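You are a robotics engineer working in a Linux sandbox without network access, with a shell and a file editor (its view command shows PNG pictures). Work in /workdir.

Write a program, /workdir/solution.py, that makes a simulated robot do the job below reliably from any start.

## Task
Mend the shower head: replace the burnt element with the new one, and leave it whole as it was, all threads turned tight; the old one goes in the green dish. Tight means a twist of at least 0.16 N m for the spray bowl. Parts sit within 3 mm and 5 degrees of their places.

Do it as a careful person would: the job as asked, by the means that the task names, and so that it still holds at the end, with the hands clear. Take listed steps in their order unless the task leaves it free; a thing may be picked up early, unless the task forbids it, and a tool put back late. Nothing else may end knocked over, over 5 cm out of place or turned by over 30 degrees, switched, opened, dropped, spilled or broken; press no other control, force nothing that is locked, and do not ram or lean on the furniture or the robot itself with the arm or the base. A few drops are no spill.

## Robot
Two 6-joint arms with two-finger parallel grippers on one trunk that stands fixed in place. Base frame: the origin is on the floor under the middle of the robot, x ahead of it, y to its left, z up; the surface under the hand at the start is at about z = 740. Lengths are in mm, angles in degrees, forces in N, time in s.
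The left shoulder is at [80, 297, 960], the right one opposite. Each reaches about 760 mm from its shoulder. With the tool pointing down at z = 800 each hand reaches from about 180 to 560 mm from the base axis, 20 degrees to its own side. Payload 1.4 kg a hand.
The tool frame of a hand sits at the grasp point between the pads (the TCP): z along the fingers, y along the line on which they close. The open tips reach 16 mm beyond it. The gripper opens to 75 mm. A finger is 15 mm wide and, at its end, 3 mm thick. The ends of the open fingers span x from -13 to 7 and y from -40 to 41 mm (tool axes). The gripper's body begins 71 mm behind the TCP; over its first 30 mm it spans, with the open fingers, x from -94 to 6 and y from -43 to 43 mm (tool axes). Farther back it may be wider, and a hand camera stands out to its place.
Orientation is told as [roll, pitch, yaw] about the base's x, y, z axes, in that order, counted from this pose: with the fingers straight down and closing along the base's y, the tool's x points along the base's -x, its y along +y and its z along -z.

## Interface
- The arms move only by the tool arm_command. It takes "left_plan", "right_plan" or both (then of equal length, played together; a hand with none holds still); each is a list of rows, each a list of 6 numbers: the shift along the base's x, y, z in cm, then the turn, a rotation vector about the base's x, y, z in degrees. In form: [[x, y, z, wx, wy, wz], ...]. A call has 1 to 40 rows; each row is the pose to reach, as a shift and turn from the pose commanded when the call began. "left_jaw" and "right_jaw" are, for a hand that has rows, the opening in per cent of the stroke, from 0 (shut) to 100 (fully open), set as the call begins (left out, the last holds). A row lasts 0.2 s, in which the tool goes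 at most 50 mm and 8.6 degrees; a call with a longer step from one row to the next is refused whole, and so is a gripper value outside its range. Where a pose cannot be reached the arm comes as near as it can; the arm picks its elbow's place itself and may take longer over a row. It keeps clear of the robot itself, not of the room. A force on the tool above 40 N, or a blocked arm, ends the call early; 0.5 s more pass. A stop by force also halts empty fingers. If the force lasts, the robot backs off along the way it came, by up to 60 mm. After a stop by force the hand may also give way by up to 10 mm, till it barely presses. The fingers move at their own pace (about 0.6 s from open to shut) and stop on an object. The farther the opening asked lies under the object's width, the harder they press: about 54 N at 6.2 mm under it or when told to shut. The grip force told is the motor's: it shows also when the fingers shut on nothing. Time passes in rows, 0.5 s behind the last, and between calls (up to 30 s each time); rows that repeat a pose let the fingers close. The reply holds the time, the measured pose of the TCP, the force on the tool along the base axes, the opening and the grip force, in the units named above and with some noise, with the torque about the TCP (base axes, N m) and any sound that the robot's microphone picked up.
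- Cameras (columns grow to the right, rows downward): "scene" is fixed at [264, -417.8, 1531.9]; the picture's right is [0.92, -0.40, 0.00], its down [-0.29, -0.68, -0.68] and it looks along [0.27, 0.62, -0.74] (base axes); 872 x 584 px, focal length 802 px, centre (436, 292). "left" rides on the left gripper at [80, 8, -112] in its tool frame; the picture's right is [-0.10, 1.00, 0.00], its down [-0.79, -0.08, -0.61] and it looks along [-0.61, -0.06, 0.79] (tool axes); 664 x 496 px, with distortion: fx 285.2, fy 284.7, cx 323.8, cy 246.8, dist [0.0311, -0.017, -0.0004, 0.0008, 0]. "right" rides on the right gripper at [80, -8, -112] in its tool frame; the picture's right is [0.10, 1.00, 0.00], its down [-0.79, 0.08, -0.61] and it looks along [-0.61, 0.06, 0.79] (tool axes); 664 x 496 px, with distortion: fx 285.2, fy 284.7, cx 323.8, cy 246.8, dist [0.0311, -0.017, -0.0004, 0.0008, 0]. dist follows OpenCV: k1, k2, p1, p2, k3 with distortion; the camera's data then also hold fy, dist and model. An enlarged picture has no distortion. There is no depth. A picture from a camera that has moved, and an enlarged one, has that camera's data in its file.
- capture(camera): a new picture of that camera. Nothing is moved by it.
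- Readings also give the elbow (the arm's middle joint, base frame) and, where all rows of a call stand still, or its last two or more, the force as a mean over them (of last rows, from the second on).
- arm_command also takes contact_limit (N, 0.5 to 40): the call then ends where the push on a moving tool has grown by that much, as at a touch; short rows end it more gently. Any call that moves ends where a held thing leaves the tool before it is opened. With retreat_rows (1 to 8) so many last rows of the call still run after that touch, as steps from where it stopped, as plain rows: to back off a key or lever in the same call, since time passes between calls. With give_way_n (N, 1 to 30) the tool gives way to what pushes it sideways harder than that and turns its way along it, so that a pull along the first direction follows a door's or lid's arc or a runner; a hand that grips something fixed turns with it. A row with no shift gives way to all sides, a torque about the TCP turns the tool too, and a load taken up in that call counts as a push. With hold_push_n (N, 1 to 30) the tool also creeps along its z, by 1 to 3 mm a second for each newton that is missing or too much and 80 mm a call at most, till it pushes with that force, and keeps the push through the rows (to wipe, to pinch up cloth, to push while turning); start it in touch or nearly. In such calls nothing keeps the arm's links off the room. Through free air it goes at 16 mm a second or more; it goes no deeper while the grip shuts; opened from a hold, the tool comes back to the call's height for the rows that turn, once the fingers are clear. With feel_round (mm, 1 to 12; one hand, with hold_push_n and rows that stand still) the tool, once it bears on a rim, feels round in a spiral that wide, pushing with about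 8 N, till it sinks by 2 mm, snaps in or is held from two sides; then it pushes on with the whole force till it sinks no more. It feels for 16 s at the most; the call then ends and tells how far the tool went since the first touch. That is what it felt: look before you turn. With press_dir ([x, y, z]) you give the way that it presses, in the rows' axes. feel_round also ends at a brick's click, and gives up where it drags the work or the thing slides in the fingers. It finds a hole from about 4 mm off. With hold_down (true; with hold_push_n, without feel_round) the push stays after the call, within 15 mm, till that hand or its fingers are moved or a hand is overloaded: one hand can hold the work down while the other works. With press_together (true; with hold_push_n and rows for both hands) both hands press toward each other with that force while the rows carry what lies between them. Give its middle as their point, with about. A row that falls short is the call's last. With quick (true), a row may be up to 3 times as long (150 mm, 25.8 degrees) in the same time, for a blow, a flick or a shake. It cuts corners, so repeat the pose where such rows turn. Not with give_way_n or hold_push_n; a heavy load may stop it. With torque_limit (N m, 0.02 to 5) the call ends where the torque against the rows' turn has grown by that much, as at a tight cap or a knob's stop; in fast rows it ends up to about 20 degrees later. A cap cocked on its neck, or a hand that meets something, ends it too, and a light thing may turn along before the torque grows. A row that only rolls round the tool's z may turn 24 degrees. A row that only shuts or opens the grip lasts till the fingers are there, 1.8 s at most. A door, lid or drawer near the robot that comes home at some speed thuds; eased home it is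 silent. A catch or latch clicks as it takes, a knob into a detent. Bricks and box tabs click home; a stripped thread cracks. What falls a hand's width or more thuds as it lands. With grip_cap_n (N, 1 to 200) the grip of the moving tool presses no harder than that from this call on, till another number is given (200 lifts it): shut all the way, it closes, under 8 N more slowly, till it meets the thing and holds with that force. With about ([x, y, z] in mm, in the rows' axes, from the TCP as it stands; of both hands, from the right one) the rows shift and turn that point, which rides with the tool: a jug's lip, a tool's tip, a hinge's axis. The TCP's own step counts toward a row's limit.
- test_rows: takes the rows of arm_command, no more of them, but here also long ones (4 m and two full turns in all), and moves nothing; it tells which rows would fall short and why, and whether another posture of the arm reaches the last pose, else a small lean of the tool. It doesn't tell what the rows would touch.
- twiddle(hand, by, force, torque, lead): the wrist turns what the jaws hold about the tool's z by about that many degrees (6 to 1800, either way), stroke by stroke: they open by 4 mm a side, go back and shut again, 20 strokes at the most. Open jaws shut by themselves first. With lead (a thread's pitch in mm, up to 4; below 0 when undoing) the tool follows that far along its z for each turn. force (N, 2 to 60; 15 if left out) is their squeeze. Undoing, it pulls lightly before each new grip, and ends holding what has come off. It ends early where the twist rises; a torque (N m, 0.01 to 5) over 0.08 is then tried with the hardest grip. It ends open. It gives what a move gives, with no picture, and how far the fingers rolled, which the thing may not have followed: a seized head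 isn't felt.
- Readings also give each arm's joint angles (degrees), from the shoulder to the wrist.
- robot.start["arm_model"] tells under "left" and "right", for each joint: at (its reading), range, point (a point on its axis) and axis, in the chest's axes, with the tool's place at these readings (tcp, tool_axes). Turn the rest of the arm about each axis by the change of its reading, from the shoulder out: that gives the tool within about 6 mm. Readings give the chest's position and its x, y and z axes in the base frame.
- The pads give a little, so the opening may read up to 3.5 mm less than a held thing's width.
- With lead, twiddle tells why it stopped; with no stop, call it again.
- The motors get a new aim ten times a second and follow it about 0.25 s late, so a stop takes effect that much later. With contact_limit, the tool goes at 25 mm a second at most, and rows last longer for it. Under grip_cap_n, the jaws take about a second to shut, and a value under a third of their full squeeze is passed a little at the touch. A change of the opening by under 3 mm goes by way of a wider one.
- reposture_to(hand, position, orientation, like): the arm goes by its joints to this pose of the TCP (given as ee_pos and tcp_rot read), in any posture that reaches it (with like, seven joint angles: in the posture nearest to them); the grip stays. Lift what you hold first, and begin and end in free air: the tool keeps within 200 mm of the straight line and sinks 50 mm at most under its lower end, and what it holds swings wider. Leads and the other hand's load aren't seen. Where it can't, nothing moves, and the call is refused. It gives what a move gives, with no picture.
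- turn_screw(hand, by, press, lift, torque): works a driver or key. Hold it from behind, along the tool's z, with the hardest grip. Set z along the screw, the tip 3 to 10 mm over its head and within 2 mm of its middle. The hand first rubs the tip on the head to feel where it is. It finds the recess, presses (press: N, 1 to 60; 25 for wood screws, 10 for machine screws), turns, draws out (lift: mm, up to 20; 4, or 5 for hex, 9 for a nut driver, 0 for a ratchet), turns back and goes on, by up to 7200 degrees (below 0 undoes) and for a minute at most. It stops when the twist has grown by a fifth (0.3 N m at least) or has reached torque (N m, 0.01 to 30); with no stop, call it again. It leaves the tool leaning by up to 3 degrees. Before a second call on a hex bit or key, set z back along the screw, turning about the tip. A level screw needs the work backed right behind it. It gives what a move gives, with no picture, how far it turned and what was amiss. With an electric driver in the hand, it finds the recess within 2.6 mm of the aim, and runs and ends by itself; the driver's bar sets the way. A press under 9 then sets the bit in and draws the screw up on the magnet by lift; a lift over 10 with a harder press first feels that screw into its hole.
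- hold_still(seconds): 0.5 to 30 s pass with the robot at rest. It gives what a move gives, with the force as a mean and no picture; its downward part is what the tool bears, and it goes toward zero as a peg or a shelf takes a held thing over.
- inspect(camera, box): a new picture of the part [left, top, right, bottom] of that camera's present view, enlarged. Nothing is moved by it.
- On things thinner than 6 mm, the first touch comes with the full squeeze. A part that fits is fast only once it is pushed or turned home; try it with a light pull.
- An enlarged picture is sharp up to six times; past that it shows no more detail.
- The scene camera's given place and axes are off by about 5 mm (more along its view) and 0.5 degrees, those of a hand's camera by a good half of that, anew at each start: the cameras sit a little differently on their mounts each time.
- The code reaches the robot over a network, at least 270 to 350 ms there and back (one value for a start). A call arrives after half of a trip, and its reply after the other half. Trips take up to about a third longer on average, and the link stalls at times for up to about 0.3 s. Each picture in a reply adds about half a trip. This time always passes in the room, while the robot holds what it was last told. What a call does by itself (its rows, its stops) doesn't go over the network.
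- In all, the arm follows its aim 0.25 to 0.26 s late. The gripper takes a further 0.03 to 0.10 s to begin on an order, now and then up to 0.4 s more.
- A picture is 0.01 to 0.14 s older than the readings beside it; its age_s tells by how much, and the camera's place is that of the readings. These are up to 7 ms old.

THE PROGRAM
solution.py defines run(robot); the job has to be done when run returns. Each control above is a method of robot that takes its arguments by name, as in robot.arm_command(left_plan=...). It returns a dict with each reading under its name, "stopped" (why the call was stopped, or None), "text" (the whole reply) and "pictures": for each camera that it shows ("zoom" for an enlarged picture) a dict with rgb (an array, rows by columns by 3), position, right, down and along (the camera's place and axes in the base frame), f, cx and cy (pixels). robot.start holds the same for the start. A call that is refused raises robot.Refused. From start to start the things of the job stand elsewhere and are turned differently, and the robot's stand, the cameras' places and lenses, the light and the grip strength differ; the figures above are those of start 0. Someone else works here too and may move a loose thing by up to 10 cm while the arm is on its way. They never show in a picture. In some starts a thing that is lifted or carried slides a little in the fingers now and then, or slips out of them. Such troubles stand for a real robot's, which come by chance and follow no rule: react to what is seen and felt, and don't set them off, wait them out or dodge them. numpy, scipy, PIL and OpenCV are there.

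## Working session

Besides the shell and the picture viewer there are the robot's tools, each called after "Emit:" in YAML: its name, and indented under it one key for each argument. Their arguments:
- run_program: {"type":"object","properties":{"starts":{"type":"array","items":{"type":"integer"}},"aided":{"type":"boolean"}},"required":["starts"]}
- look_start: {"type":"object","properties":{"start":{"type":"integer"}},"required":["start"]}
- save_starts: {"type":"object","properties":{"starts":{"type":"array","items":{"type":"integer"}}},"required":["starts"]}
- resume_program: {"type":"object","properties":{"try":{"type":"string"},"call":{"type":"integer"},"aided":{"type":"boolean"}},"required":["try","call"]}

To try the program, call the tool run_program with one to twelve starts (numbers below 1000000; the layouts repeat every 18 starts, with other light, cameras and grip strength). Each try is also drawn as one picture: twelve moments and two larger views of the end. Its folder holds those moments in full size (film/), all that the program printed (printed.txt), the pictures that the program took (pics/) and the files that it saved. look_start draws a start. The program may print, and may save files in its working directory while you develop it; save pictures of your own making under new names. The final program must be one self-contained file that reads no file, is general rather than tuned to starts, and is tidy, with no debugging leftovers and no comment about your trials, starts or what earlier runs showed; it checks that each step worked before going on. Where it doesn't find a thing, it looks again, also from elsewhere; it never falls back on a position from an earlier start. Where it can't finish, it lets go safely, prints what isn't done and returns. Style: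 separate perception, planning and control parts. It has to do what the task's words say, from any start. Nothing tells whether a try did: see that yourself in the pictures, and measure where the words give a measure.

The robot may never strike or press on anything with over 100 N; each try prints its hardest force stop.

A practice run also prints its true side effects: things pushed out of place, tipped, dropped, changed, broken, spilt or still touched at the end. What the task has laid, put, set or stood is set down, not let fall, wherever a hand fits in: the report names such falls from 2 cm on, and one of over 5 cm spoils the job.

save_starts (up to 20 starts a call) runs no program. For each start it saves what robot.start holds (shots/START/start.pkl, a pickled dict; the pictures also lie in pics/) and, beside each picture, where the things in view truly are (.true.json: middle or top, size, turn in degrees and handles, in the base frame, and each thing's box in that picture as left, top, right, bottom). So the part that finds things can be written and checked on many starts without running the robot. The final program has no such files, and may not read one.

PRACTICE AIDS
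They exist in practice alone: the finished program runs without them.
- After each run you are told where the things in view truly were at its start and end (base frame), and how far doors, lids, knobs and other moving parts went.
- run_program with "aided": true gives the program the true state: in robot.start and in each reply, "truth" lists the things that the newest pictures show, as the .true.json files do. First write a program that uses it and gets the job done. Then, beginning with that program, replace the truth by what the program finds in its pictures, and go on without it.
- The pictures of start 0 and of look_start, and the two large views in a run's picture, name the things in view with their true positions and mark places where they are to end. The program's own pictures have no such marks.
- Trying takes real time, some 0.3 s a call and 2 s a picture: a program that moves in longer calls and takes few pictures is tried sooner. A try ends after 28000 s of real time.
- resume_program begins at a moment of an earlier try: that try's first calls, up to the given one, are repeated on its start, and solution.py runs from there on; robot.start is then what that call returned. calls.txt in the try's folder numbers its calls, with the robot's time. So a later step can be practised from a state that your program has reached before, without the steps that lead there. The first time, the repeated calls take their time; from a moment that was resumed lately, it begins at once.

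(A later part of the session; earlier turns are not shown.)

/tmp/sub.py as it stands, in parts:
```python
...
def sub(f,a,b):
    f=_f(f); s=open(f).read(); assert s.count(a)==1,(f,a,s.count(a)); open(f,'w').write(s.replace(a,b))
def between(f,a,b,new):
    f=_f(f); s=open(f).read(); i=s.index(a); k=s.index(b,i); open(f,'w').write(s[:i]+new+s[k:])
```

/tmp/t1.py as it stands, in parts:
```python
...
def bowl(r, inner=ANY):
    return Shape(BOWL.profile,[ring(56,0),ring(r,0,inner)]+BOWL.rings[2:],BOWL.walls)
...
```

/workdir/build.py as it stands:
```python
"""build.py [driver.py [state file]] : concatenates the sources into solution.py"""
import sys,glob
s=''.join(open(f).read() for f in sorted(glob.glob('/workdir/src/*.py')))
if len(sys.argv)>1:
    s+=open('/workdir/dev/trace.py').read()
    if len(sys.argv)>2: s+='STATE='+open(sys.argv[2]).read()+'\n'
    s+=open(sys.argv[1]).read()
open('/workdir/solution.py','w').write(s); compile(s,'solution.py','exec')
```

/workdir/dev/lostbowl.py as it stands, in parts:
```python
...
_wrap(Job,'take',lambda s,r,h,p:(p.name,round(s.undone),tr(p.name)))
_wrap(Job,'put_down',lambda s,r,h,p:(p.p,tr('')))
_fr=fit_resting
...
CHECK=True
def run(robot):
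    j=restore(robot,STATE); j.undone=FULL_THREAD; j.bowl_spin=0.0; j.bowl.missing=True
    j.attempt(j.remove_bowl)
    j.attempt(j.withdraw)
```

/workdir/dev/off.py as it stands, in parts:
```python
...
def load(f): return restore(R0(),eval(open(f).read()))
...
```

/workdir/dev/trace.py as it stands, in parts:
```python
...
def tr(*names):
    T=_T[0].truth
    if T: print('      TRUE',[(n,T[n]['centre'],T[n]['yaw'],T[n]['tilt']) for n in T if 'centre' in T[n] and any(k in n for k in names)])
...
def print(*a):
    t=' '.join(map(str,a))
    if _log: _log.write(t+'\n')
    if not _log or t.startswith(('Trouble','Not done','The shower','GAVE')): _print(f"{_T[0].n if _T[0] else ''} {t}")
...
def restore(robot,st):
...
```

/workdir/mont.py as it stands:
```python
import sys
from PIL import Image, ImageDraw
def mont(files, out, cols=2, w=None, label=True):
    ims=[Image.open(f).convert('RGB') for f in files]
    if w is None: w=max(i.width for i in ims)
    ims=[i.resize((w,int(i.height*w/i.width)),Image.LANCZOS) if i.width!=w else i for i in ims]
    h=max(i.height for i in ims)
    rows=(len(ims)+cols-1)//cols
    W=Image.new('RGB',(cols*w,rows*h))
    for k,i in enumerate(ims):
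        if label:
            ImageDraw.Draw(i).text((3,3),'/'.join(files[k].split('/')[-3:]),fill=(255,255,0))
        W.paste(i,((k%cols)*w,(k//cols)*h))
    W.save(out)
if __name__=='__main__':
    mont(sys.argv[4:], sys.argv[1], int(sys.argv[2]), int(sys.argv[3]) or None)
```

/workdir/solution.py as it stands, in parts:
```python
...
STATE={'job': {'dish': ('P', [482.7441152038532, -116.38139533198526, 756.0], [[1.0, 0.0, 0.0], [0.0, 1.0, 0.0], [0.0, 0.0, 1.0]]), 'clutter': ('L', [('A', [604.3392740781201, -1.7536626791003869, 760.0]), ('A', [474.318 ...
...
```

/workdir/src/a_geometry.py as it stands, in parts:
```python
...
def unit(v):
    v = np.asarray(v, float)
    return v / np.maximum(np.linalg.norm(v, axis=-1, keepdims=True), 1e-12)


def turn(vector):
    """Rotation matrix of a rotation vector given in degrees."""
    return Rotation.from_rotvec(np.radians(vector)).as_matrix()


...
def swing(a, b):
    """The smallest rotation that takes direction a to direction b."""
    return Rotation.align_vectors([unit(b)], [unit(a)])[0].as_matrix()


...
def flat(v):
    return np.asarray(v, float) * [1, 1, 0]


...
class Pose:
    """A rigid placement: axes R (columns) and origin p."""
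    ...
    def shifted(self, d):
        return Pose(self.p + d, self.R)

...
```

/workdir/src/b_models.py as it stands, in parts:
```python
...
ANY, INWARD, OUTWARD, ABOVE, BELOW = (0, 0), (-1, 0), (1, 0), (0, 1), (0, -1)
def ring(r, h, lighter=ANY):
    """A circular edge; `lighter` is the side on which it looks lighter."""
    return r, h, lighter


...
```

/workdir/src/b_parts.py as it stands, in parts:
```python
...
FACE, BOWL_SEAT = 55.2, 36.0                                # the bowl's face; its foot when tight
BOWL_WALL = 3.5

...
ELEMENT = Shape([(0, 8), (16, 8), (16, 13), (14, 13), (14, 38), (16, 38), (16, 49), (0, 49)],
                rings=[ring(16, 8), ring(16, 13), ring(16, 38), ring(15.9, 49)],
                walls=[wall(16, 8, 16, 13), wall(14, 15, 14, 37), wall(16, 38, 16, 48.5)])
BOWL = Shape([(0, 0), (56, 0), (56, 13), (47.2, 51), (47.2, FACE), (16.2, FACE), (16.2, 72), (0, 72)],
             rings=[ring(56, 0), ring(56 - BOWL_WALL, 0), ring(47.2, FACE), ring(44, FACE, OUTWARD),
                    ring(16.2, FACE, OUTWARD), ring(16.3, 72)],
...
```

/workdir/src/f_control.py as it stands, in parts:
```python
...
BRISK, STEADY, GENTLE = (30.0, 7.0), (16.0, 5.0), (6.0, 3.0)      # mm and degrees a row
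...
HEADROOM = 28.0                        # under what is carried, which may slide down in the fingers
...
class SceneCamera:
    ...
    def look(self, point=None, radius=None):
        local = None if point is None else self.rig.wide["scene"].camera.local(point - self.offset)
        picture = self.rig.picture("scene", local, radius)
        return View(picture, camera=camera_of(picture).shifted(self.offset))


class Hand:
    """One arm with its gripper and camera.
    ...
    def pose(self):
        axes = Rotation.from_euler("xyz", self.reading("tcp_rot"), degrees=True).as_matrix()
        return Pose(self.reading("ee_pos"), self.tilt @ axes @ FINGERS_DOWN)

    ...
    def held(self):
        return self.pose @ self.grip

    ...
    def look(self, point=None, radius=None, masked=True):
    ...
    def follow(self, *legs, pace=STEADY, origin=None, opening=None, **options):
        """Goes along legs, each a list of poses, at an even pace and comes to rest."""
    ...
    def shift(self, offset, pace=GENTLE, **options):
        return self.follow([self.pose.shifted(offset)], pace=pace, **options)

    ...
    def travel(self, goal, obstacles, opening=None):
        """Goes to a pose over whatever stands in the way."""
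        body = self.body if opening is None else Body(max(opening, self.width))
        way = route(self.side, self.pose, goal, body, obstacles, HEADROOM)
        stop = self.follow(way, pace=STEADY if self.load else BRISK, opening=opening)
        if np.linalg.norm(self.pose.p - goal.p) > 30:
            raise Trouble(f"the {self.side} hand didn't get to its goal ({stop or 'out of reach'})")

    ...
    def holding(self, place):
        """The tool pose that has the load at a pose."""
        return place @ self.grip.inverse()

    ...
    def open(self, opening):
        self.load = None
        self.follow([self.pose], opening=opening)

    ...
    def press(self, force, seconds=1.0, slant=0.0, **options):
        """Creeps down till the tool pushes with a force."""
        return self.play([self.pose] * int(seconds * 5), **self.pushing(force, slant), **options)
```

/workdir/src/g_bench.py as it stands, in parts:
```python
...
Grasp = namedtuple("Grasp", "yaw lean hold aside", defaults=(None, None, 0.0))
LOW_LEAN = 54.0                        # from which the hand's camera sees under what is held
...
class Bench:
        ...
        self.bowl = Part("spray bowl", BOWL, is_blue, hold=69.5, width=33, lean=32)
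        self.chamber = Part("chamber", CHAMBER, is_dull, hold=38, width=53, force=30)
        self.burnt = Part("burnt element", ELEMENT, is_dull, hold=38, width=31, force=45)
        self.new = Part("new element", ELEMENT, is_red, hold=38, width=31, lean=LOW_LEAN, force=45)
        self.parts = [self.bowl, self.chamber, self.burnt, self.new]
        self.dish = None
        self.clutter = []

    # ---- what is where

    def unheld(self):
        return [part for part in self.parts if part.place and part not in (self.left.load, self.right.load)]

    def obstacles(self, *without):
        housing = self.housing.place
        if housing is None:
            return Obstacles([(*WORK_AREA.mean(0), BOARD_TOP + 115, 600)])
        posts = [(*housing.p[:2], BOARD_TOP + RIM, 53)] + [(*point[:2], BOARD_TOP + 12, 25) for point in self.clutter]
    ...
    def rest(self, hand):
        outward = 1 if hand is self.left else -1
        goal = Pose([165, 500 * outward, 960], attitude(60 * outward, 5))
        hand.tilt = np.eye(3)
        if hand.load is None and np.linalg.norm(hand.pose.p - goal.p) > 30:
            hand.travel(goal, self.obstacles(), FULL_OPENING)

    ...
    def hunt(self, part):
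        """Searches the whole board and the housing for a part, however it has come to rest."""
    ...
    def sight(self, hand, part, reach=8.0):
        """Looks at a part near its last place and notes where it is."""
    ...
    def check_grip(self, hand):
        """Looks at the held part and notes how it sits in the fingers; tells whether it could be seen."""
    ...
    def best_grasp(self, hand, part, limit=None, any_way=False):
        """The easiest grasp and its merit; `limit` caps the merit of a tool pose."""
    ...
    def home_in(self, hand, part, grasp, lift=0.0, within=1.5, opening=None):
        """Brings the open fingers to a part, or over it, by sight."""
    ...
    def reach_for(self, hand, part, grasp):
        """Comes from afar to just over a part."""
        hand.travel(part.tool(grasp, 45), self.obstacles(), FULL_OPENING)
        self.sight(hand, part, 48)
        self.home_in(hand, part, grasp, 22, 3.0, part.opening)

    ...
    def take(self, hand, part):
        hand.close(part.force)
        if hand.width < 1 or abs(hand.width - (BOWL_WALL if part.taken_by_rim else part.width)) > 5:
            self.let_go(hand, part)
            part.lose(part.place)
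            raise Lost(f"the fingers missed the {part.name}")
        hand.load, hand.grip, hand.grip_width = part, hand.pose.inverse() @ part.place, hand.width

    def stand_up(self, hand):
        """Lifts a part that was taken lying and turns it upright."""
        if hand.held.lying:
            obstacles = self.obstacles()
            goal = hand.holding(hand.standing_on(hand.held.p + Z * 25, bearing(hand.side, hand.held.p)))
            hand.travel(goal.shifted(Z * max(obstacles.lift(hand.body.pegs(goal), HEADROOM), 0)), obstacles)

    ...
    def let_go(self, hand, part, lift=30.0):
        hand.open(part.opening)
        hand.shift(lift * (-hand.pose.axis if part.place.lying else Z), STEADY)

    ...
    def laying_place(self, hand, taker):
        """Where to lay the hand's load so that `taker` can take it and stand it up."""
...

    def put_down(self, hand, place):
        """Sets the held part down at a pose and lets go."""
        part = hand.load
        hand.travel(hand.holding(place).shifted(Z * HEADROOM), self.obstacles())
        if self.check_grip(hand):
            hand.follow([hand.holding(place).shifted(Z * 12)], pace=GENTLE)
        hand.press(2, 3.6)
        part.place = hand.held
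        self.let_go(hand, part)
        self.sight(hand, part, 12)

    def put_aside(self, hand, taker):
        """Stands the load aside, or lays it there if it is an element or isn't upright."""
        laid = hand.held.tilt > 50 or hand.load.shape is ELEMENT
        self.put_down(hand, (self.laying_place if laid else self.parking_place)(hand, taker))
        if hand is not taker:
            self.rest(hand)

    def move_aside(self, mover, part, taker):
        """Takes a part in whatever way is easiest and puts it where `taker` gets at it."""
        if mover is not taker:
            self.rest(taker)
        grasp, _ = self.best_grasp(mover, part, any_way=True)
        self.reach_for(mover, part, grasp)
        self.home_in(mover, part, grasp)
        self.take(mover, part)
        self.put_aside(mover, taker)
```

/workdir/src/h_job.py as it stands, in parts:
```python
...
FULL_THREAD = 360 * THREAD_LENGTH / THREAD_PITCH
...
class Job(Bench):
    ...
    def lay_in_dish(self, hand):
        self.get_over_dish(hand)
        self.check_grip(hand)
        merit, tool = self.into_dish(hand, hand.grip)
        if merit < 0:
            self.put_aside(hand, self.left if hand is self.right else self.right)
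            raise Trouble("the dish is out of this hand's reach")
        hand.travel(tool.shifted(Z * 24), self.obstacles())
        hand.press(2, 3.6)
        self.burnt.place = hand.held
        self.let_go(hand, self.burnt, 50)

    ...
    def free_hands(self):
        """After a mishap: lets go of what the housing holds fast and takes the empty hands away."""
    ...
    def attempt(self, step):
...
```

```bash
cd /workdir; cat /tmp/sub.py; cat > /tmp/e1.py <<'E'
exec(open('/tmp/sub.py').read())
sub('p',"BOWL_WALL = 3.5","BOWL_WALL = 2.6")
sub('p',"ring(56 - BOWL_WALL, 0), ring(47.2, FACE)","ring(56 - BOWL_WALL, 0, OUTWARD), ring(47.2, FACE)")
between('g','''    def put_down(self, hand, place):''','''    def put_aside(self''','''    def lower(self, hand, place):
        """Brings the held part down onto the board at a pose."""
        hand.travel(hand.holding(place).shifted(Z * HEADROOM), self.obstacles())
        if self.check_grip(hand):
            hand.follow([hand.holding(place).shifted(Z * 12)], pace=GENTLE)
        hand.press(2, 3.6)
        hand.load.place = hand.held

''')
between('g','''    def put_aside(self''','''    def move_aside(self''','''    def put_aside(self, hand, taker):
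        """Stands the load aside, or lays it there if it is an element or isn't upright."""
        part = hand.load
        laid = hand.held.tilt > 50 or part.shape is ELEMENT
        self.lower(hand, (self.laying_place if laid else self.parking_place)(hand, taker))
        self.let_go(hand, part)
        self.sight(hand, part, 12)
        if hand is not taker:
            self.rest(hand)

    def hand_over(self, giver):
        """Holds the bowl on its side, as it won't lie by itself, till the other hand has it by the knob."""
        part, taker = giver.load, self.other(giver)
        self.lower(giver, self.laying_place(giver, taker))
        giver.load = None
        try:
            self.pick(taker, part, Grasp(0, LOW_LEAN))
        finally:
            self.let_go(giver, part, 45)
            self.rest(giver)
        self.stand_up(taker)
        return taker

''')
s=open('src/g_bench.py').read()
i=s.index("        grasp, _ = self.best_grasp(mover, part, any_way=True)\n        self.reach_for(mover")
s=s[:i]+'''        self.pick(mover, part, self.best_grasp(mover, part, any_way=True)[0])
        self.put_aside(self.hand_over(mover) if part.taken_by_rim else mover, taker)
'''
open('src/g_bench.py','w').write(s)
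sub('g','''    def stand_up(self, hand):''','''    def pick(self, hand, part, grasp):
        self.reach_for(hand, part, grasp)
        self.home_in(hand, part, grasp)
        self.take(hand, part)

    def stand_up(self, hand):''')
sub('g','''    # ---- what is where
''','''    def other(self, hand):
        return self.right if hand is self.left else self.left

    # ---- what is where
''')
sub('h',"self.put_aside(hand, self.left if hand is self.right else self.right)","self.put_aside(hand, self.other(hand))")
E
python /tmp/e1.py; grep -n "put_down" src/*.py dev/*.py | cut -c1-120; sed -i "s/_wrap(Job,'put_down'/_wrap(Job,'lower'/" dev/full.py dev/lostbowl.py; tail -45 src/g_bench.py; python build.py dev/lostbowl.py runs/034_start40/state_prepare.txt
```

```text
def _f(f): return f if '/' in f else '/workdir/src/'+{'a':'a_geometry','b':'b_models','p':'b_parts','c':'c_view','d':'d_find','e':'e_plan','f':'f_control','g':'g_bench','h':'h_job'}[f]+'.py'
def sub(f,a,b):
    f=_f(f); s=open(f).read(); assert s.count(a)==1,(f,a,s.count(a)); open(f,'w').write(s.replace(a,b))
def between(f,a,b,new):
    f=_f(f); s=open(f).read(); i=s.index(a); k=s.index(b,i); open(f,'w').write(s[:i]+new+s[k:])
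dev/full.py:21:_wrap(Job,'put_down',lambda s,r,h,p:(p.p,tr('')))
dev/lostbowl.py:21:_wrap(Job,'put_down',lambda s,r,h,p:(p.p,tr('')))
dev/probe.py:21:_wrap(Job,'put_down',lambda s,r,h,p:(p.p,tr('')))
dev/probe2.py:21:_wrap(Job,'put_down',lambda s,r,h,p:(p.p,tr('')))
dev/probe3.py:21:_wrap(Job,'put_down',lambda s,r,h,p:(p.p,tr('')))
            trial.place = place
            taking = ease(taker.side, [trial.tool(Grasp(0, LOW_LEAN), lift) for lift in (0, 50)], body, obstacles)
            laying = ease(hand.side, [hand.holding(place).shifted(Z * lift) for lift in (0, 40)], body, obstacles)
            return min(taking, laying) - np.linalg.norm(place.p - hand.held.p) / 120
        spots = [spot for spot in self.board_spots(range(-70, 141, 30), range(-300, 301, 30))
                 if obstacles.clearance(np.array([[*spot, max(part.shape.radius, 25)]])) > 20]
        return max((hand.lying_on(spot, yaw) for spot in spots for yaw in yaws_around(hand.side, spot)[::3]), key=merit)

    def lower(self, hand, place):
        """Brings the held part down onto the board at a pose."""
        hand.travel(hand.holding(place).shifted(Z * HEADROOM), self.obstacles())
        if self.check_grip(hand):
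            hand.follow([hand.holding(place).shifted(Z * 12)], pace=GENTLE)
        hand.press(2, 3.6)
        hand.load.place = hand.held

    def put_aside(self, hand, taker):
        """Stands the load aside, or lays it there if it is an element or isn't upright."""
        part = hand.load
        laid = hand.held.tilt > 50 or part.shape is ELEMENT
        self.lower(hand, (self.laying_place if laid else self.parking_place)(hand, taker))
        self.let_go(hand, part)
        self.sight(hand, part, 12)
        if hand is not taker:
            self.rest(hand)

    def hand_over(self, giver):
        """Holds the bowl on its side, as it won't lie by itself, till the other hand has it by the knob."""
        part, taker = giver.load, self.other(giver)
        self.lower(giver, self.laying_place(giver, taker))
        giver.load = None
        try:
            self.pick(taker, part, Grasp(0, LOW_LEAN))
        finally:
            self.let_go(giver, part, 45)
            self.rest(giver)
        self.stand_up(taker)
        return taker

    def move_aside(self, mover, part, taker):
        """Takes a part in whatever way is easiest and puts it where `taker` gets at it."""
        if mover is not taker:
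            self.rest(taker)
        self.pick(mover, part, self.best_grasp(mover, part, any_way=True)[0])
        self.put_aside(self.hand_over(mover) if part.taken_by_rim else mover, taker)
```

Emit:
resume_program:
  try: "038_start40"
  call: 87
  aided: true

```text
start 40: the program ran to its end; ended at 752 s after 109 calls; force stops 0; side effects: none; picture: runs/043_start40/film.png
truly, at the start (base frame, mm): new element middle [449.0, 36.0, 776.0], turned 38.0 degrees; spray bowl middle [475.0, 140.0, 824.0], turned -90.0 degrees; scrap dish top [475.0, -125.0, 756.0], turned -90.0 degrees; shower housing middle [506.0, 140.0, 774.0], turned -90.0 degrees; green dish middle [475.0, -125.0, 763.0], turned -90.0 degrees; shower work board middle [535.0, 140.0, 761.0], turned -90.0 degrees
truly, at the end (base frame, mm): heating chamber middle [475.0, 138.0, 810.0], turned -89.0 degrees; new element middle [449.0, 36.0, 776.0], turned 38.0 degrees; spray bowl middle [442.0, 237.0, 788.0], turned 60.0 degrees; scrap dish top [475.0, -125.0, 756.0], turned -90.0 degrees
29 Trouble: the right hand didn't get to its goal (out of reach)
33 Trouble: the spray bowl isn't where it was
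47 Trouble: the spray bowl slipped out of the fingers
68 Trouble: the right hand didn't get to its goal (out of reach)
72 Trouble: the spray bowl isn't where it was
95 Trouble: the right hand didn't get to its goal (out of reach)
99 Trouble: the spray bowl isn't where it was
118 Trouble: the right hand didn't get to its goal (out of reach)
```

```bash
cd /workdir; grep -v "resting\|inspect\|dots" runs/043_start40/log.txt | cut -c1-420 | head -60
```

```text
##### remove_bowl t=0 undone=900
[11] capture {'camera': 'scene'}
      TRUE [('spray bowl', [572.0, 300.0, 788.0], -118.0, 180)]
    hunt ('spray bowl', array([583.4, 314.8, 788.7]), array([  0.3,   0.6, -57.3]), None)
    best_grasp ('left', 'spray bowl', (Grasp(yaw=np.float64(6.5794492092065955), lean=54.0, hold=np.float64(2.5), aside=np.float64(54.7)), np.float64(11.32455532033676)))
    best_grasp ('left', 'spray bowl', (Grasp(yaw=np.float64(6.5794492092065955), lean=54.0, hold=np.float64(2.5), aside=np.float64(54.7)), np.float64(11.32455532033676)))
    best_grasp ('right', 'spray bowl', (Grasp(yaw=np.float64(69.5877330596553), lean=54.0, hold=np.float64(2.5), aside=np.float64(54.7)), np.float64(-96.36795779234251)))
    best_grasp ('left', 'spray bowl', (Grasp(yaw=np.float64(6.5794492092065955), lean=54.0, hold=np.float64(2.5), aside=np.float64(54.7)), np.float64(11.32455532033676)))
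[13] t=289.4 arm_ left 17 [ 408.2 -132.3  -89.6   28.4  -42.1  -52.1] {'left_jaw': 100.0} -> p=[568.8, 364.4, 872.2] r=[1.0, -53.2, 5.6] F=[-3.5, 0.6, 1.2] Tz=-0.02 w=74.9 g=0.1 
      fit BOWL p=[572.3 303.8 824.7] d=[-10.8 -10.6   0. ] tilt=[  0.1   2.4 -57.3] yaw=-180.0 share=0.56 n=163
[15] t=293.6 arm_ left 10 [-10.9  -7.5 -21.6   1.9  -0.7   0.1] {'left_jaw': 76.0} -> p=[558.8, 355.7, 851.1] r=[3.7, -54.3, 2.9] F=[-0.8, 0.2, 1.6] Tz=0.0 w=56.9 g=0.1 
      fit BOWL p=[570.5 301.4 825.9] d=[-1.8 -2.4  1.2] tilt=[  1.7   3.1 -57.2] yaw=179.9 share=0.79 n=368
[17] t=297.1 arm_ left 8 [ -2.2  -1.2 -20.6   1.   -1.6   0.5]  -> p=[556.2, 355.0, 830.0] r=[5.3, -56.0, 2.2] F=[-3.1, 0.6, 1.8] Tz=0.01 w=56.9 g=0.1 
      fit BOWL p=[570.  299.9 826.1] d=[-0.5 -1.4  0.2] tilt=[  1.6   3.1 -57.2] yaw=179.9 share=0.52 n=221
[19] t=300.8 arm_ left 9 [ 0.3 -1.9  1.  -0.   0.1 -0. ]  -> p=[557.0, 353.5, 831.5] r=[5.5, -55.9, 2.0] F=[-2.1, 0.5, 1.3] Tz=-0.01 w=56.9 g=0.0 
      fit BOWL p=[571.4 299.7 825.2] d=[ 1.4 -0.2 -0.9] tilt=[  0.7   3.5 -57.2] yaw=180.0 share=0.57 n=243
[21] t=305.4 arm_ left 2 [0. 0. 0. 0. 0. 0.] {'grip_cap_n': 40.0, 'left_jaw': 0.0} -> p=[557.4, 353.5, 831.2] r=[5.6, -55.9, 1.9] F=[-1.6, 0.8, -0.6] Tz=0.01 w=3.7 g=37.1 
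      TRUE [('spray bowl', [571.0, 301.0, 788.0], -119.0, 179)]
    take ('spray bowl', 900, None)
[22] t=317.1 arm_ left 37 [-202.7  -18.2   15.8  -77.6   63.    72.9]  -> p=[352.6, 337.6, 847.0] r=[4.7, 33.5, 96.8] F=[-0.9, -0.7, 0.7] Tz=-0.03 w=3.2 g=35.0 
      fit BOWL p=[405.7 345.  850.9] d=[-2.4  7.  15.4] tilt=[  5.5 -56.9  -3.3] yaw=-123.4 share=0.22 n=86
      fit BOWL p=[413.6 329.8 822.5] d=[  5.6  -8.2 -12.9] tilt=[  4.  -57.2  -0.9] yaw=-156.3 share=0.26 n=84
[25] t=323.6 arm_ left 18 [0. 0. 0. 0. 0. 0.] {'hold_push_n': 2.0, 'press_dir': [0.0, 0.0, -1.0]} -> p=[352.5, 335.9, 818.7] r=[5.0, 34.4, 97.4] F=[-0.8, 0.6, 3.0] Tz=0.06 w=3.2 g=35.5 
      TRUE [('heating chamber', [475.0, 139.0, 810.0], -89.0, 0), ('new element', [449.0, 36.0, 776.0], 38.0, 0), ('spray bowl', [418.0, 308.0, 804.0], 5.0, 98), ('shower housing', [506.0, 139.0, 774.0], -89.0, 0), ('shower work board', [535.0, 140.0, 761.0], -90.0, 0)]
    lower (array([409.5, 337.4, 808. ]), None)
[26] t=330.9 arm_ right 38 [ 245.7  763.9 -100.9   40.1   12.8  -25.1] {'right_jaw': 100.0} -> p=[509.3, 112.0, 908.8] r=[6.7, 34.4, -78.1] F=[-5.4, -3.4, -0.6] Tz=0.01 w=75.2 g=0.0 ['right hand out of reach, approached as far as the arm can: row 30 (row 30: joint 6 at its end (1 is at the shoulder); short by 18.0 mm and 2.0 degrees)']
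[27] t=332.6 arm_ left 2 [0. 0. 0. 0. 0. 0.] {'left_jaw': 65.33333333333333} -> p=[354.0, 335.4, 816.5] r=[4.2, 34.4, 97.0] F=[-0.1, 0.5, 0.9] Tz=-0.06 w=48.4 g=0.0 
[28] t=334.2 arm_ left 4 [ 0.2 25.6 37.   0.   0.   0. ]  -> p=[358.5, 361.5, 852.6] r=[4.1, 34.7, 98.1] F=[0.3, -1.1, -1.9] Tz=0.05 w=48.4 g=0.0 
[29] t=337.7 arm_ left 13 [-193.5  138.5  107.4   38.8  -11.7  -35.5] {'left_jaw': 100.0} -> p=[161.8, 496.6, 961.5] r=[0.4, -4.8, 60.3] F=[1.8, 1.6, 1.2] Tz=0.01 w=74.5 g=0.1 
Trouble: the right hand didn't get to its goal (out of reach)
[30] t=345.1 arm_ right 31 [-343.8 -611.4   51.8  -39.1   -8.3   19.4] {'right_jaw': 100.0} -> p=[162.3, -497.4, 956.0] r=[-0.3, -4.2, -61.3] F=[1.0, -2.3, 1.4] Tz=-0.01 w=75.2 g=0.2 
    best_grasp ('left', 'spray bowl', (Grasp(yaw=20, lean=54.0, hold=None, aside=0.0), np.float64(-8.690395974291178)))
    best_grasp ('left', 'spray bowl', (Grasp(yaw=0, lean=90, hold=np.float64(36.0), aside=0.0), np.float64(9.960199638076936)))
    best_grasp ('right', 'spray bowl', (Grasp(yaw=180, lean=-45, hold=69.5, aside=0.0), np.float64(-31.719547322133394)))
    best_grasp ('left', 'spray bowl', (Grasp(yaw=0, lean=90, hold=np.float64(36.0), aside=0.0), np.float64(9.960199638076936)))
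[31] t=350.8 arm_ left 24 [ 248.  -195.8  -99.8    1.1    7.1 -145.6] {'left_jaw': 100.0} -> p=[407.1, 304.5, 862.4] r=[-0.3, -0.2, -85.5] F=[0.5, 0.6, 1.5] Tz=0.05 w=74.5 g=0.1 
      fit BOWL p=[426.3 291.5 812.9] d=[ 19.2 -45.7   5.9] tilt=[  3.7 -56.5   8.9] yaw=109.0 share=0.16 n=43
      fit BOWL p=[447.5 273.9 816.2] d=[ 40.3 -63.3   9.2] tilt=[  3.5 -55.7  12.8] yaw=104.5 share=0.24 n=44
Trouble: the spray bowl isn't where it was
[34] t=355.6 arm_ left 9 [ -0.1   0.4 115.    0.    0.    0. ]  -> p=[412.0, 304.5, 974.5] r=[0.1, -0.3, -85.6] F=[0.4, 0.1, -1.6] Tz=0.01 w=74.5 g=0.1 
[35] t=361.2 arm_ left 23 [-247.   195.5  -14.5   -1.5   -6.1  145.5] {'left_jaw': 100.0} -> p=[162.4, 499.8, 961.3] r=[-0.3, -4.2, 58.5] F=[0.8, 1.9, 1.3] Tz=-0.03 w=74.5 g=0.1 
[36] capture {'camera': 'scene'}
      TRUE [('spray bowl', [432.0, 247.0, 788.0], -4.0, 180)]
    hunt ('spray bowl', array([441.6, 260. , 788.7]), array([  0.3,   0.6, -57.3]), None)
    best_grasp ('left', 'spray bowl', (Grasp(yaw=np.float64(3.95392379221831), lean=54.0, hold=np.float64(2.5), aside=np.float64(54.7)), np.float64(11.32455532033676)))
    best_grasp ('left', 'spray bowl', (Grasp(yaw=np.float64(3.95392379221831), lean=54.0, hold=np.float64(2.5), aside=np.float64(54.7)), np.float64(11.32455532033676)))
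    best_grasp ('right', 'spray bowl', (Grasp(yaw=np.float64(75.72291433051049), lean=54.0, hold=np.float64(2.5), aside=np.float64(54.7)), np.float64(10.60430411024272)))
    best_grasp ('left', 'spray bowl', (Grasp(yaw=np.float64(3.95392379221831), lean=54.0, hold=np.float64(2.5), aside=np.float64(54.7)), np.float64(11.32455532033676)))
[38] t=398.2 arm_ left 14 [ 268.8 -186.1  -88.9   27.7  -44.   -51. ] {'left_jaw': 100.0} -> p=[430.1, 313.0, 871.5] r=[0.5, -53.8, 3.6] F=[-0.3, -0.2, 2.5] Tz=-0.07 w=74.5 g=0.0 
      fit BOWL p=[431.1 249.4 824.1] d=[-10.4 -10.2  -0.6] tilt=[ -0.2   2.4 -57.3] yaw=-25.6 share=0.62 n=172
[40] t=402.5 arm_ left 10 [-10.7  -9.9 -21.6   2.1   0.2  -0.1] {'left_jaw': 76.0} -> p=[419.3, 303.5, 850.2] r=[4.1, -54.1, 0.8] F=[0.4, 1.6, 0.9] Tz=-0.04 w=56.5 g=0.1 
      fit BOWL p=[429.8 247.  825.7] d=[-1.2 -2.4  1.6] tilt=[  1.7   2.7 -57.2] yaw=-25.6 share=0.78 n=355
[42] t=406.3 arm_ left 9 [-0.7 -2.6  2.2  0.4 -1.7 -0.2] {'left_jaw': 76.0} -> p=[419.2, 301.3, 852.7] r=[4.6, -55.6, 0.3] F=[-0.7, 0.0, 1.9] Tz=-0.05 w=56.5 g=0.1 
      fit BOWL p=[430.2 247.2 826. ] d=[0.4 0.2 0.4] tilt=[  1.7   2.7 -57.2] yaw=-25.6 share=0.77 n=356
[44] t=409.9 arm_ left 8 [ -0.4  -0.3 -22.2   0.1  -0.2  -0.2]  -> p=[418.7, 302.2, 830.0] r=[4.5, -56.0, 0.4] F=[-0.5, -0.8, 2.9] Tz=0.01 w=56.5 g=0.0 
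      fit BOWL p=[429.3 246.3 825.8] d=[-0.9 -0.9 -0.3] tilt=[  1.6   2.6 -57.2] yaw=-25.6 share=0.53 n=225
[46] t=414.2 arm_ left 2 [0. 0. 0. 0. 0. 0.] {'grip_cap_n': 40.0, 'left_jaw': 0.0} -> p=[419.6, 301.3, 830.4] r=[4.5, -56.2, 0.3] F=[-1.5, 0.0, 1.2] Tz=-0.05 w=2.8 g=36.1 
      TRUE [('spray bowl', [431.0, 248.0, 788.0], -4.0, 179)]
    take ('spray bowl', 900, None)
[47] t=426.6 arm_ left 39 [-65.5  33.4  13.8 -76.9  65.4  73.1]  -> p=[352.6, 334.6, 845.4] r=[3.6, 34.8, 97.0] F=[0.4, 0.6, 1.4] Tz=0.0 w=0.0 g=8.4 
```

View /workdir/runs/043_start40/film.png

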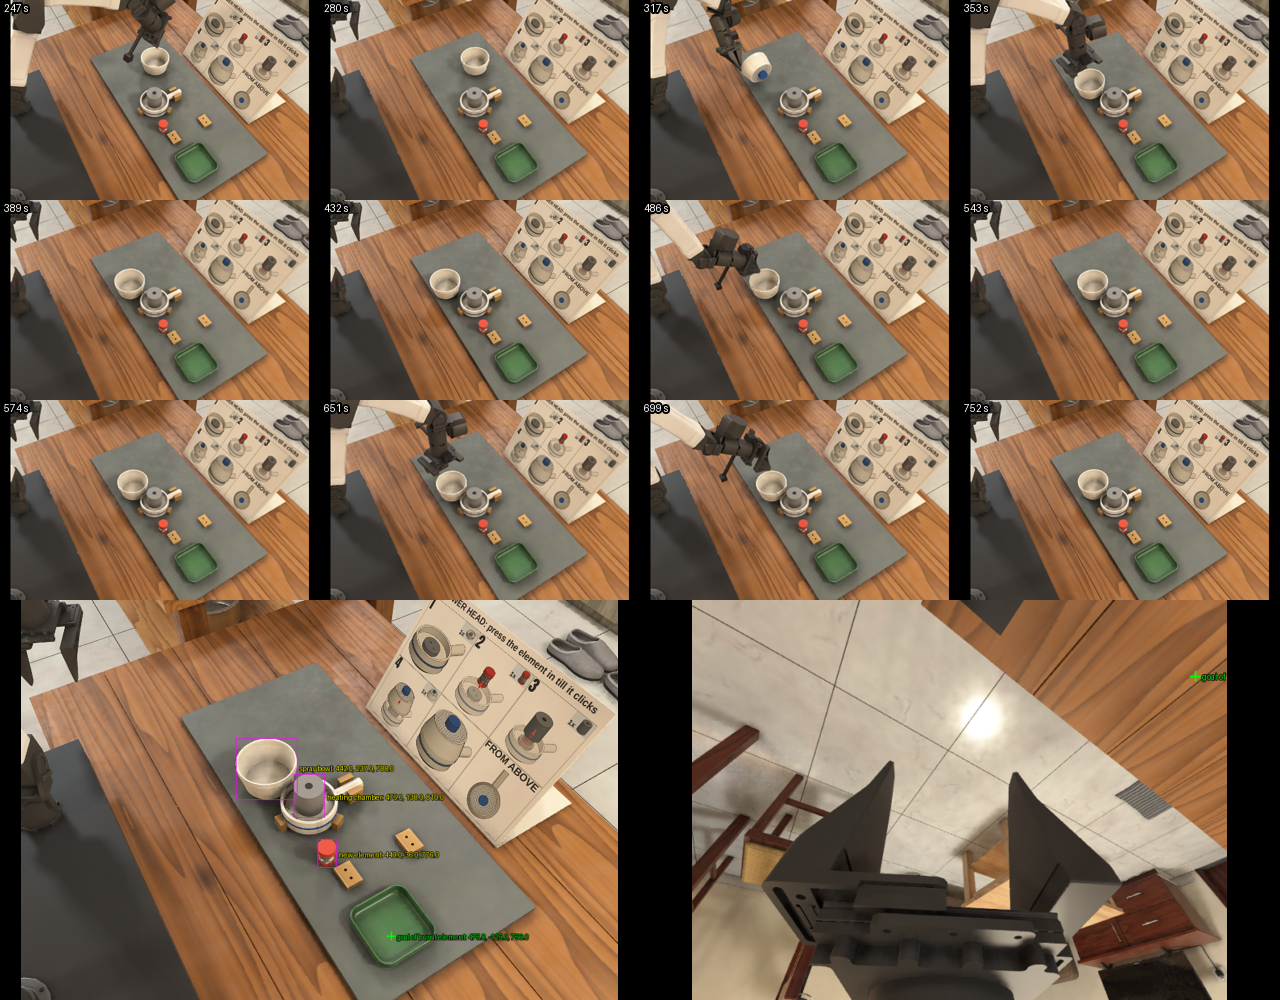

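```bash
cd /workdir; R=runs/043_start40; python mont.py pics/m.png 3 600 $R/fit016_*.jpg $R/fit018_*.jpg $R/fit020_*.jpg $R/fit023_*.jpg $R/fit024_*.jpg $R/fit045_*.jpg
```

```text
(no output)
```

View /workdir/pics/m.png

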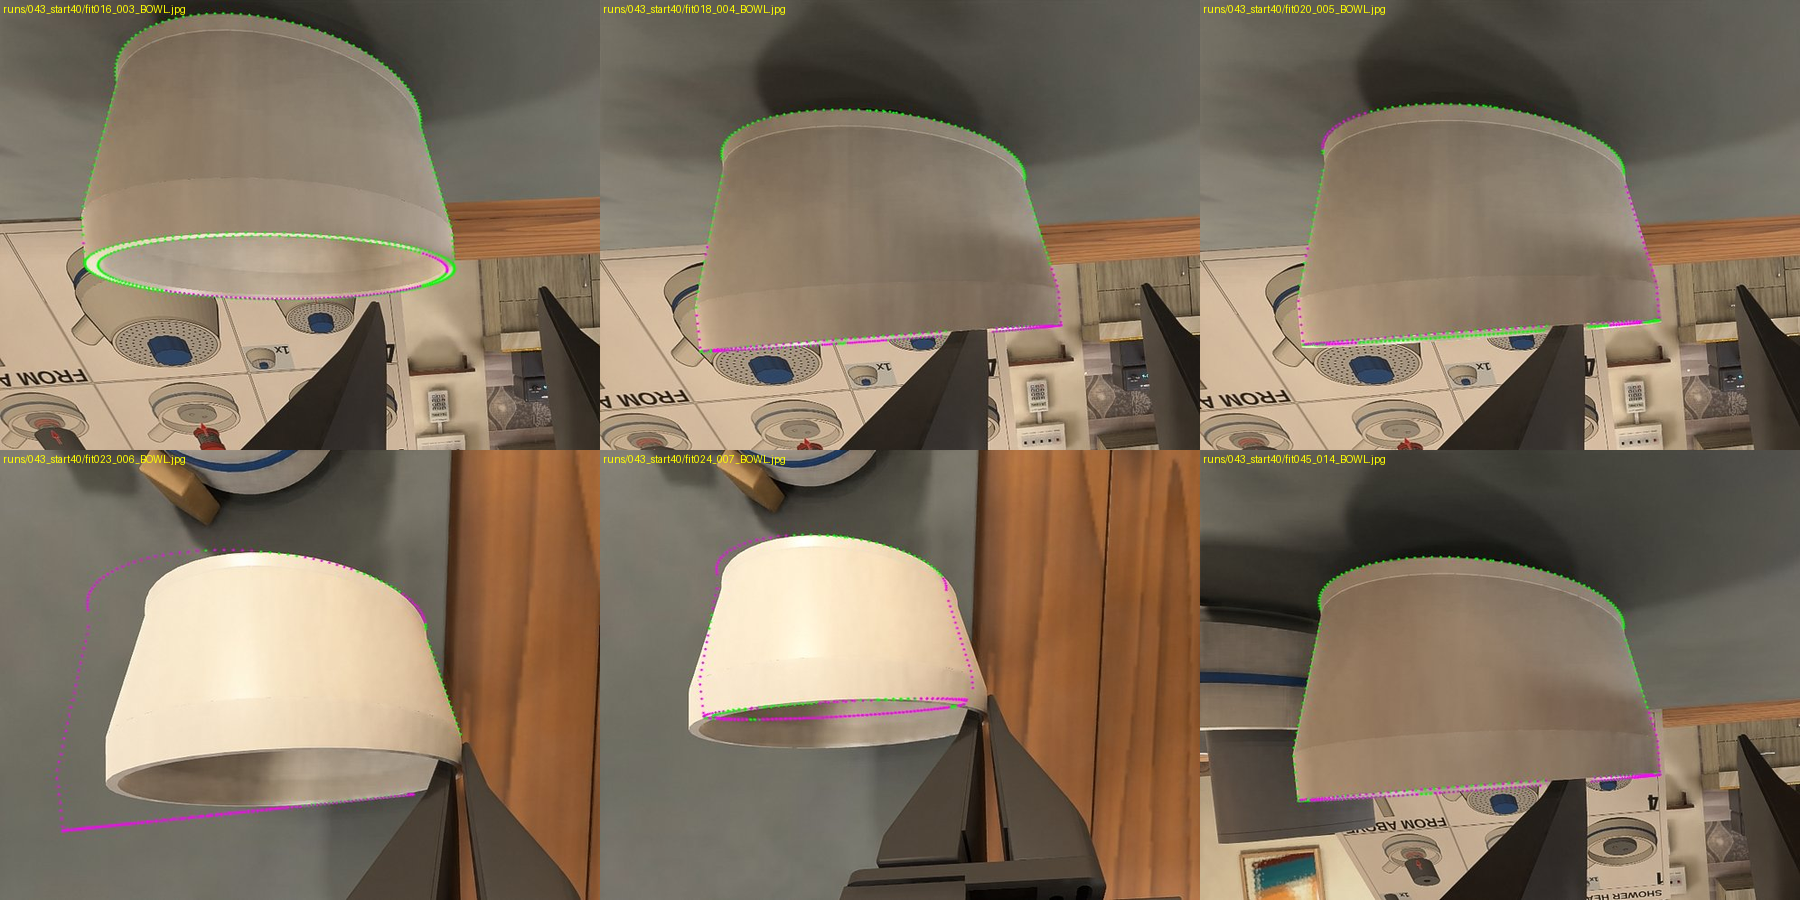

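```bash
cd /workdir; grep -n "TRUE" runs/043_start40/log.txt | grep -o "spray bowl', [^)]*)" ; cat shots/0/pics/*scene*.true.json 2>/dev/null | head -60; ls shots/0 shots/0/pics
```

```text
spray bowl', [572.0, 300.0, 788.0], -118.0, 180)
spray bowl', [571.0, 301.0, 788.0], -119.0, 179)
spray bowl', [418.0, 308.0, 804.0], 5.0, 98)
spray bowl', [432.0, 247.0, 788.0], -4.0, 180)
spray bowl', [431.0, 248.0, 788.0], -4.0, 179)
spray bowl', [417.0, 256.0, 788.0], 94.0, 180)
spray bowl', [415.0, 257.0, 788.0], 92.0, 179)
spray bowl', [421.0, 306.0, 809.0], -171.0, 88)
spray bowl', [439.0, 236.0, 788.0], -154.0, 179)
spray bowl', [439.0, 237.0, 788.0], -154.0, 179)
spray bowl', [422.0, 306.0, 809.0], 14.0, 87)
spray bowl', [432.0, 234.0, 788.0], -51.0, 180)
spray bowl', [432.0, 234.0, 789.0], -52.0, 179)
spray bowl', [422.0, 306.0, 809.0], 9.0, 88)
{"time_s": 0.0, "things": [{"name": "new element", "centre": [519.0, 87.0, 776.0], "size": [32.0, 32.0, 49.0], "yaw": 66.0, "tilt": 0, "foot_top_z": [752.0, 801.0], "box": [453, 352, 481, 395]}, {"name": "spray bowl", "centre": [525.0, 190.0, 824.0], "size": [112.0, 112.0, 72.0], "yaw": -90.0, "tilt": 0, "foot_top_z": [788.0, 860.0], "box": [391, 250, 482, 343]}, {"name": "scrap dish", "top": [504.0, -55.0, 756.0], "size": [104.0, 104.0], "yaw": 143.0}, {"name": "green dish", "centre": [504.0, -55.0, 763.0], "size": [110.0, 110.0, 22.0], "yaw": 143.0, "tilt": 0, "foot_top_z": [752.0, 774.0], "box": [452, 431, 567, 543]}, {"name": "shower housing", "centre": [556.0, 190.0, 774.0], "size": [104.0, 167.0, 45.0], "yaw": -90.0, "tilt": 0, "foot_top_z": [752.0, 797.0], "box": [395, 283, 521, 354]}, {"name": "shower work board", "centre": [585.0, 190.0, 761.0], "size": [720.0, 340.0, 42.0], "yaw": -90.0, "tilt": 0, "foot_top_z": [740.0, 782.0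], "box": [342, 130, 766, 584]}]}shots/0:
pics
start.pkl

shots/0/pics:
000_left.json
000_left.png
000_left.true.json
000_right.json
000_right.png
000_right.true.json
000_scene.json
000_scene.png
000_scene.true.json
```

```bash
cd /workdir; cat > dev/laytest.py <<'E'
exec_src=None
E
python - <<'E'
s=open('/workdir/dev/lostbowl.py').read()
s=s[:s.index('def run(robot)')]+'''
def _lying_on(self, spot, yaw):
    end = unit(flat(self.held.axis) if self.held.lying else turn(Z * self.yaw) @ X) + Z*0.25
    axes = turn(Z * (yaw - self.yaw)) @ swing(self.held.upward, end) @ self.held.R
    return Pose(spot + Z * 50 - axes @ Z * self.load.shape.height / 2, axes)
Hand.lying_on=_lying_on
def run(robot):
    j=restore(robot,STATE); j.undone=FULL_THREAD; j.bowl_spin=0.0; j.bowl.missing=True
    b=j.bowl; h=j.left
    for k in range(3):
      try:
        j.free_hands(); j.hunt(b)
        if not b.place.upturned: break
        g=j.best_grasp(h,b)[0]._replace(lean=48,hold=7)
        j.pick(h,b,g)
        place=j.laying_place(h,h)
        j.lower(h,place); j.check_grip(h); print(h.held.tilt); tr('bowl')
        h.press(3,1.5); j.check_grip(h); print(h.held.tilt); tr('bowl')
        b.place=h.held
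        h.load=None; h.follow([h.pose]*3,opening=10); h.look(); tr('bowl')
        h.shift(-30*h.pose.axis); h.look(); tr('bowl')
      except Trouble as t: print('Trouble',t)
    j.attempt(j.withdraw)
'''
open('/workdir/dev/laytest.py','w').write(s)
E
python build.py dev/laytest.py runs/034_start40/state_prepare.txt
```

```text
(no output)
```

Emit:
resume_program:
  try: "038_start40"
  call: 87
  aided: true

```text
start 40: the program ran to its end; ended at 381 s after 27 calls; force stops 0; side effects: none; picture: runs/044_start40/film.png
truly, at the start (base frame, mm): new element middle [449.0, 36.0, 776.0], turned 38.0 degrees; spray bowl middle [475.0, 140.0, 824.0], turned -90.0 degrees; scrap dish top [475.0, -125.0, 756.0], turned -90.0 degrees; shower housing middle [506.0, 140.0, 774.0], turned -90.0 degrees; green dish middle [475.0, -125.0, 763.0], turned -90.0 degrees; shower work board middle [535.0, 140.0, 761.0], turned -90.0 degrees
truly, at the end (base frame, mm): heating chamber middle [475.0, 139.0, 810.0], turned -89.0 degrees; new element middle [449.0, 36.0, 776.0], turned 38.0 degrees; spray bowl middle [409.0, 392.0, 802.0], turned -168.0 degrees; scrap dish top [475.0, -125.0, 756.0], turned -90.0 degrees
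```

```bash
cd /workdir; grep -v "inspect\|dots" runs/044_start40/log.txt | cut -c1-260 | head -70;  R=runs/044_start40; python mont.py pics/m.png 4 480 $(ls $R/fit*.jpg | tail -8)
```

```text
[11] capture {'camera': 'scene'}
      resting BOWL at [583.6 313.5 752. ] p=[580.8 310.3 829.6] tilt=[  0.3   0.6 -57.3] share=0.96 n=457
      TRUE [('spray bowl', [572.0, 300.0, 788.0], -118.0, 180)]
    hunt ('spray bowl', array([583.4, 314.8, 788.7]), array([  0.3,   0.6, -57.3]), None)
    best_grasp ('left', 'spray bowl', (Grasp(yaw=np.float64(6.579454297051468), lean=54.0, hold=np.float64(2.5), aside=np.float64(54.7)), np.float64(11.32455532033676)))
[13] t=292.2 arm_ left 17 [ 408.8 -132.2  -93.4   24.9  -37.   -52.9] {'left_jaw': 100.0} -> p=[568.8, 364.7, 868.3] r=[0.7, -47.2, 5.8] F=[-3.8, 0.6, 1.0] Tz=-0.01 w=74.9 g=0.1 
      fit BOWL p=[574.1 303.2 824.9] d=[ -9.1 -11.2   0.2] tilt=[ -0.2   2.4 -57.3] yaw=-180.0 share=0.45 n=137
[15] t=296.4 arm_ left 9 [ -8.6  -7.3 -21.1   1.9  -0.4   0.2] {'left_jaw': 76.0} -> p=[561.4, 356.5, 848.6] r=[3.1, -48.2, 4.0] F=[-0.6, 0.1, 1.6] Tz=0.0 w=56.9 g=0.1 
      fit BOWL p=[570.6 301.  825.7] d=[-3.5 -2.2  0.7] tilt=[  0.7   3.2 -57.2] yaw=180.0 share=0.62 n=289
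[17] t=300.2 arm_ left 9 [-3.9 -1.9  0.3  1.2 -0.7  0.3] {'left_jaw': 76.0} -> p=[558.5, 354.8, 849.2] r=[5.0, -49.1, 2.7] F=[-0.8, 0.7, 1.9] Tz=0.02 w=56.9 g=0.1 
      fit BOWL p=[570.3 300.9 825.6] d=[-0.3 -0.1 -0. ] tilt=[  1.6   3.  -57.2] yaw=179.9 share=0.80 n=362
[19] t=303.8 arm_ left 8 [ -1.   -0.4 -22.6  -0.4  -0.9   0.1]  -> p=[556.9, 355.1, 825.9] r=[5.0, -49.9, 2.7] F=[-1.7, 0.4, 1.3] Tz=0.0 w=56.9 g=0.0 
      fit BOWL p=[570.1 300.3 825.9] d=[-0.2 -0.6  0.3] tilt=[  1.6   3.  -57.2] yaw=179.9 share=0.72 n=308
[21] t=308.6 arm_ left 2 [0. 0. 0. 0. 0. 0.] {'grip_cap_n': 40.0, 'left_jaw': 0.0} -> p=[558.4, 354.9, 826.4] r=[4.7, -50.2, 2.7] F=[-0.6, 0.1, 3.8] Tz=-0.11 w=3.8 g=36.2 
      TRUE [('spray bowl', [571.0, 301.0, 788.0], -120.0, 179)]
    take ('spray bowl', 900, None)
[22] t=319.1 arm_ left 28 [-84.4  25.9  19.4  42.9  70.4 -60.2]  -> p=[474.8, 378.7, 845.0] r=[3.0, 26.5, -68.1] F=[-0.2, 0.2, 1.0] Tz=0.03 w=3.8 g=35.4 
      fit BOWL p=[426.6 357.8 839.4] d=[0.9 1.3 2. ] tilt=[-18.1  52.1 -15.7] yaw=97.7 share=0.70 n=264
[24] t=321.8 arm_ left 4 [ -3.2   0.9 -17.4   1.4   1.5   0.2]  -> p=[471.2, 380.4, 826.3] r=[1.6, 28.3, -69.1] F=[-4.2, 1.5, -0.1] Tz=0.03 w=3.8 g=35.7 
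[25] t=326.3 arm_ left 18 [0. 0. 0. 0. 0. 0.] {'hold_push_n': 2.0, 'press_dir': [0.0, 0.0, -1.0]} -> p=[470.8, 381.1, 817.3] r=[1.4, 29.0, -69.4] F=[-1.0, -0.3, 1.7] Tz=0.05 w=3.8 g=36.3 
      TRUE [('heating chamber', [475.0, 139.0, 810.0], -89.0, 0), ('new element', [449.0, 36.0, 776.0], 38.0, 0), ('spray bowl', [408.0, 391.0, 802.0], -168.0, 103), ('shower housing', [506.0, 139.0, 774.0], -89.0, 0), ('shower work board', [535.0, 140.0, 761.
    lower (array([423.3, 358.7, 810.7]), None)
      fit BOWL p=[421.5 360.8 813.2] d=[ 0.1 -0.1  0.2] tilt=[-18.3  52.7 -13.2] yaw=89.2 share=0.71 n=262
103.34580999758063
      TRUE [('spray bowl', [408.0, 391.0, 802.0], -168.0, 103)]
[27] t=329.7 arm_ left 7 [0. 0. 0. 0. 0. 0.] {'hold_push_n': 3.0, 'press_dir': [0.0, 0.0, -1.0]} -> p=[470.7, 381.5, 816.9] r=[1.5, 29.3, -69.5] F=[-0.9, -1.6, 3.3] Tz=0.05 w=3.8 g=35.7 
      fit BOWL p=[421.6 361.1 812.9] d=[ 0.  -0.   0.1] tilt=[-18.3  52.7 -13. ] yaw=88.7 share=0.71 n=262
103.07958706560797
      TRUE [('spray bowl', [408.0, 391.0, 802.0], -167.0, 103)]
[29] t=332.7 arm_ left 2 [0. 0. 0. 0. 0. 0.] {'left_jaw': 13.333333333333334} -> p=[470.4, 381.6, 815.9] r=[1.4, 29.4, -69.5] F=[0.4, 0.1, 0.9] Tz=0.01 w=10.1 g=0.0 
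[30] capture {'camera': 'left'}
      TRUE [('spray bowl', [410.0, 391.0, 802.0], -167.0, 102)]
[31] t=335.5 arm_ left 7 [  4.4 -14.1  26.1   0.    0.    0. ]  -> p=[476.2, 369.7, 837.2] r=[1.5, 29.5, -70.0] F=[0.5, -0.2, -1.2] Tz=0.01 w=10.1 g=0.1 
[32] capture {'camera': 'left'}
      TRUE [('spray bowl', [409.0, 392.0, 802.0], -168.0, 103)]
[33] t=338.3 arm_ left 9 [  9.9 -33.1 105.9   0.    0.    0. ]  -> p=[482.2, 348.9, 922.6] r=[2.3, 29.4, -69.8] F=[-1.1, 0.5, -0.2] Tz=0.0 w=10.1 g=0.0 ['left hand out of reach, approached as far as the arm can: row 7 (row 7: joint 4 at its end (1 is at the sh
[34] t=344.0 arm_ left 23 [-317.2  151.1   37.4   -6.5  -42.4  125.5] {'left_jaw': 100.0} -> p=[160.2, 498.6, 960.1] r=[-0.1, -4.3, 59.5] F=[1.4, 1.5, 0.9] Tz=-0.05 w=74.9 g=0.0 
[35] capture {'camera': 'scene'}
      resting BOWL at [ 471.1 -114.2  752. ] p=[ 452.  -130.3  838.7] tilt=[ 15.1   1.3 -55.3] share=0.22 n=84
      resting BOWL at [416.6 411.7 752. ] p=[431.2 370.  815.6] tilt=[-20.7  51.8 -13. ] share=0.84 n=399
      TRUE [('spray bowl', [409.0, 392.0, 802.0], -168.0, 103)]
    hunt ('spray bowl', array([416.2, 395.5, 814.7]), array([-20.7,  51.8, -13. ]), None)
##### withdraw t=344.0 undone=900
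```

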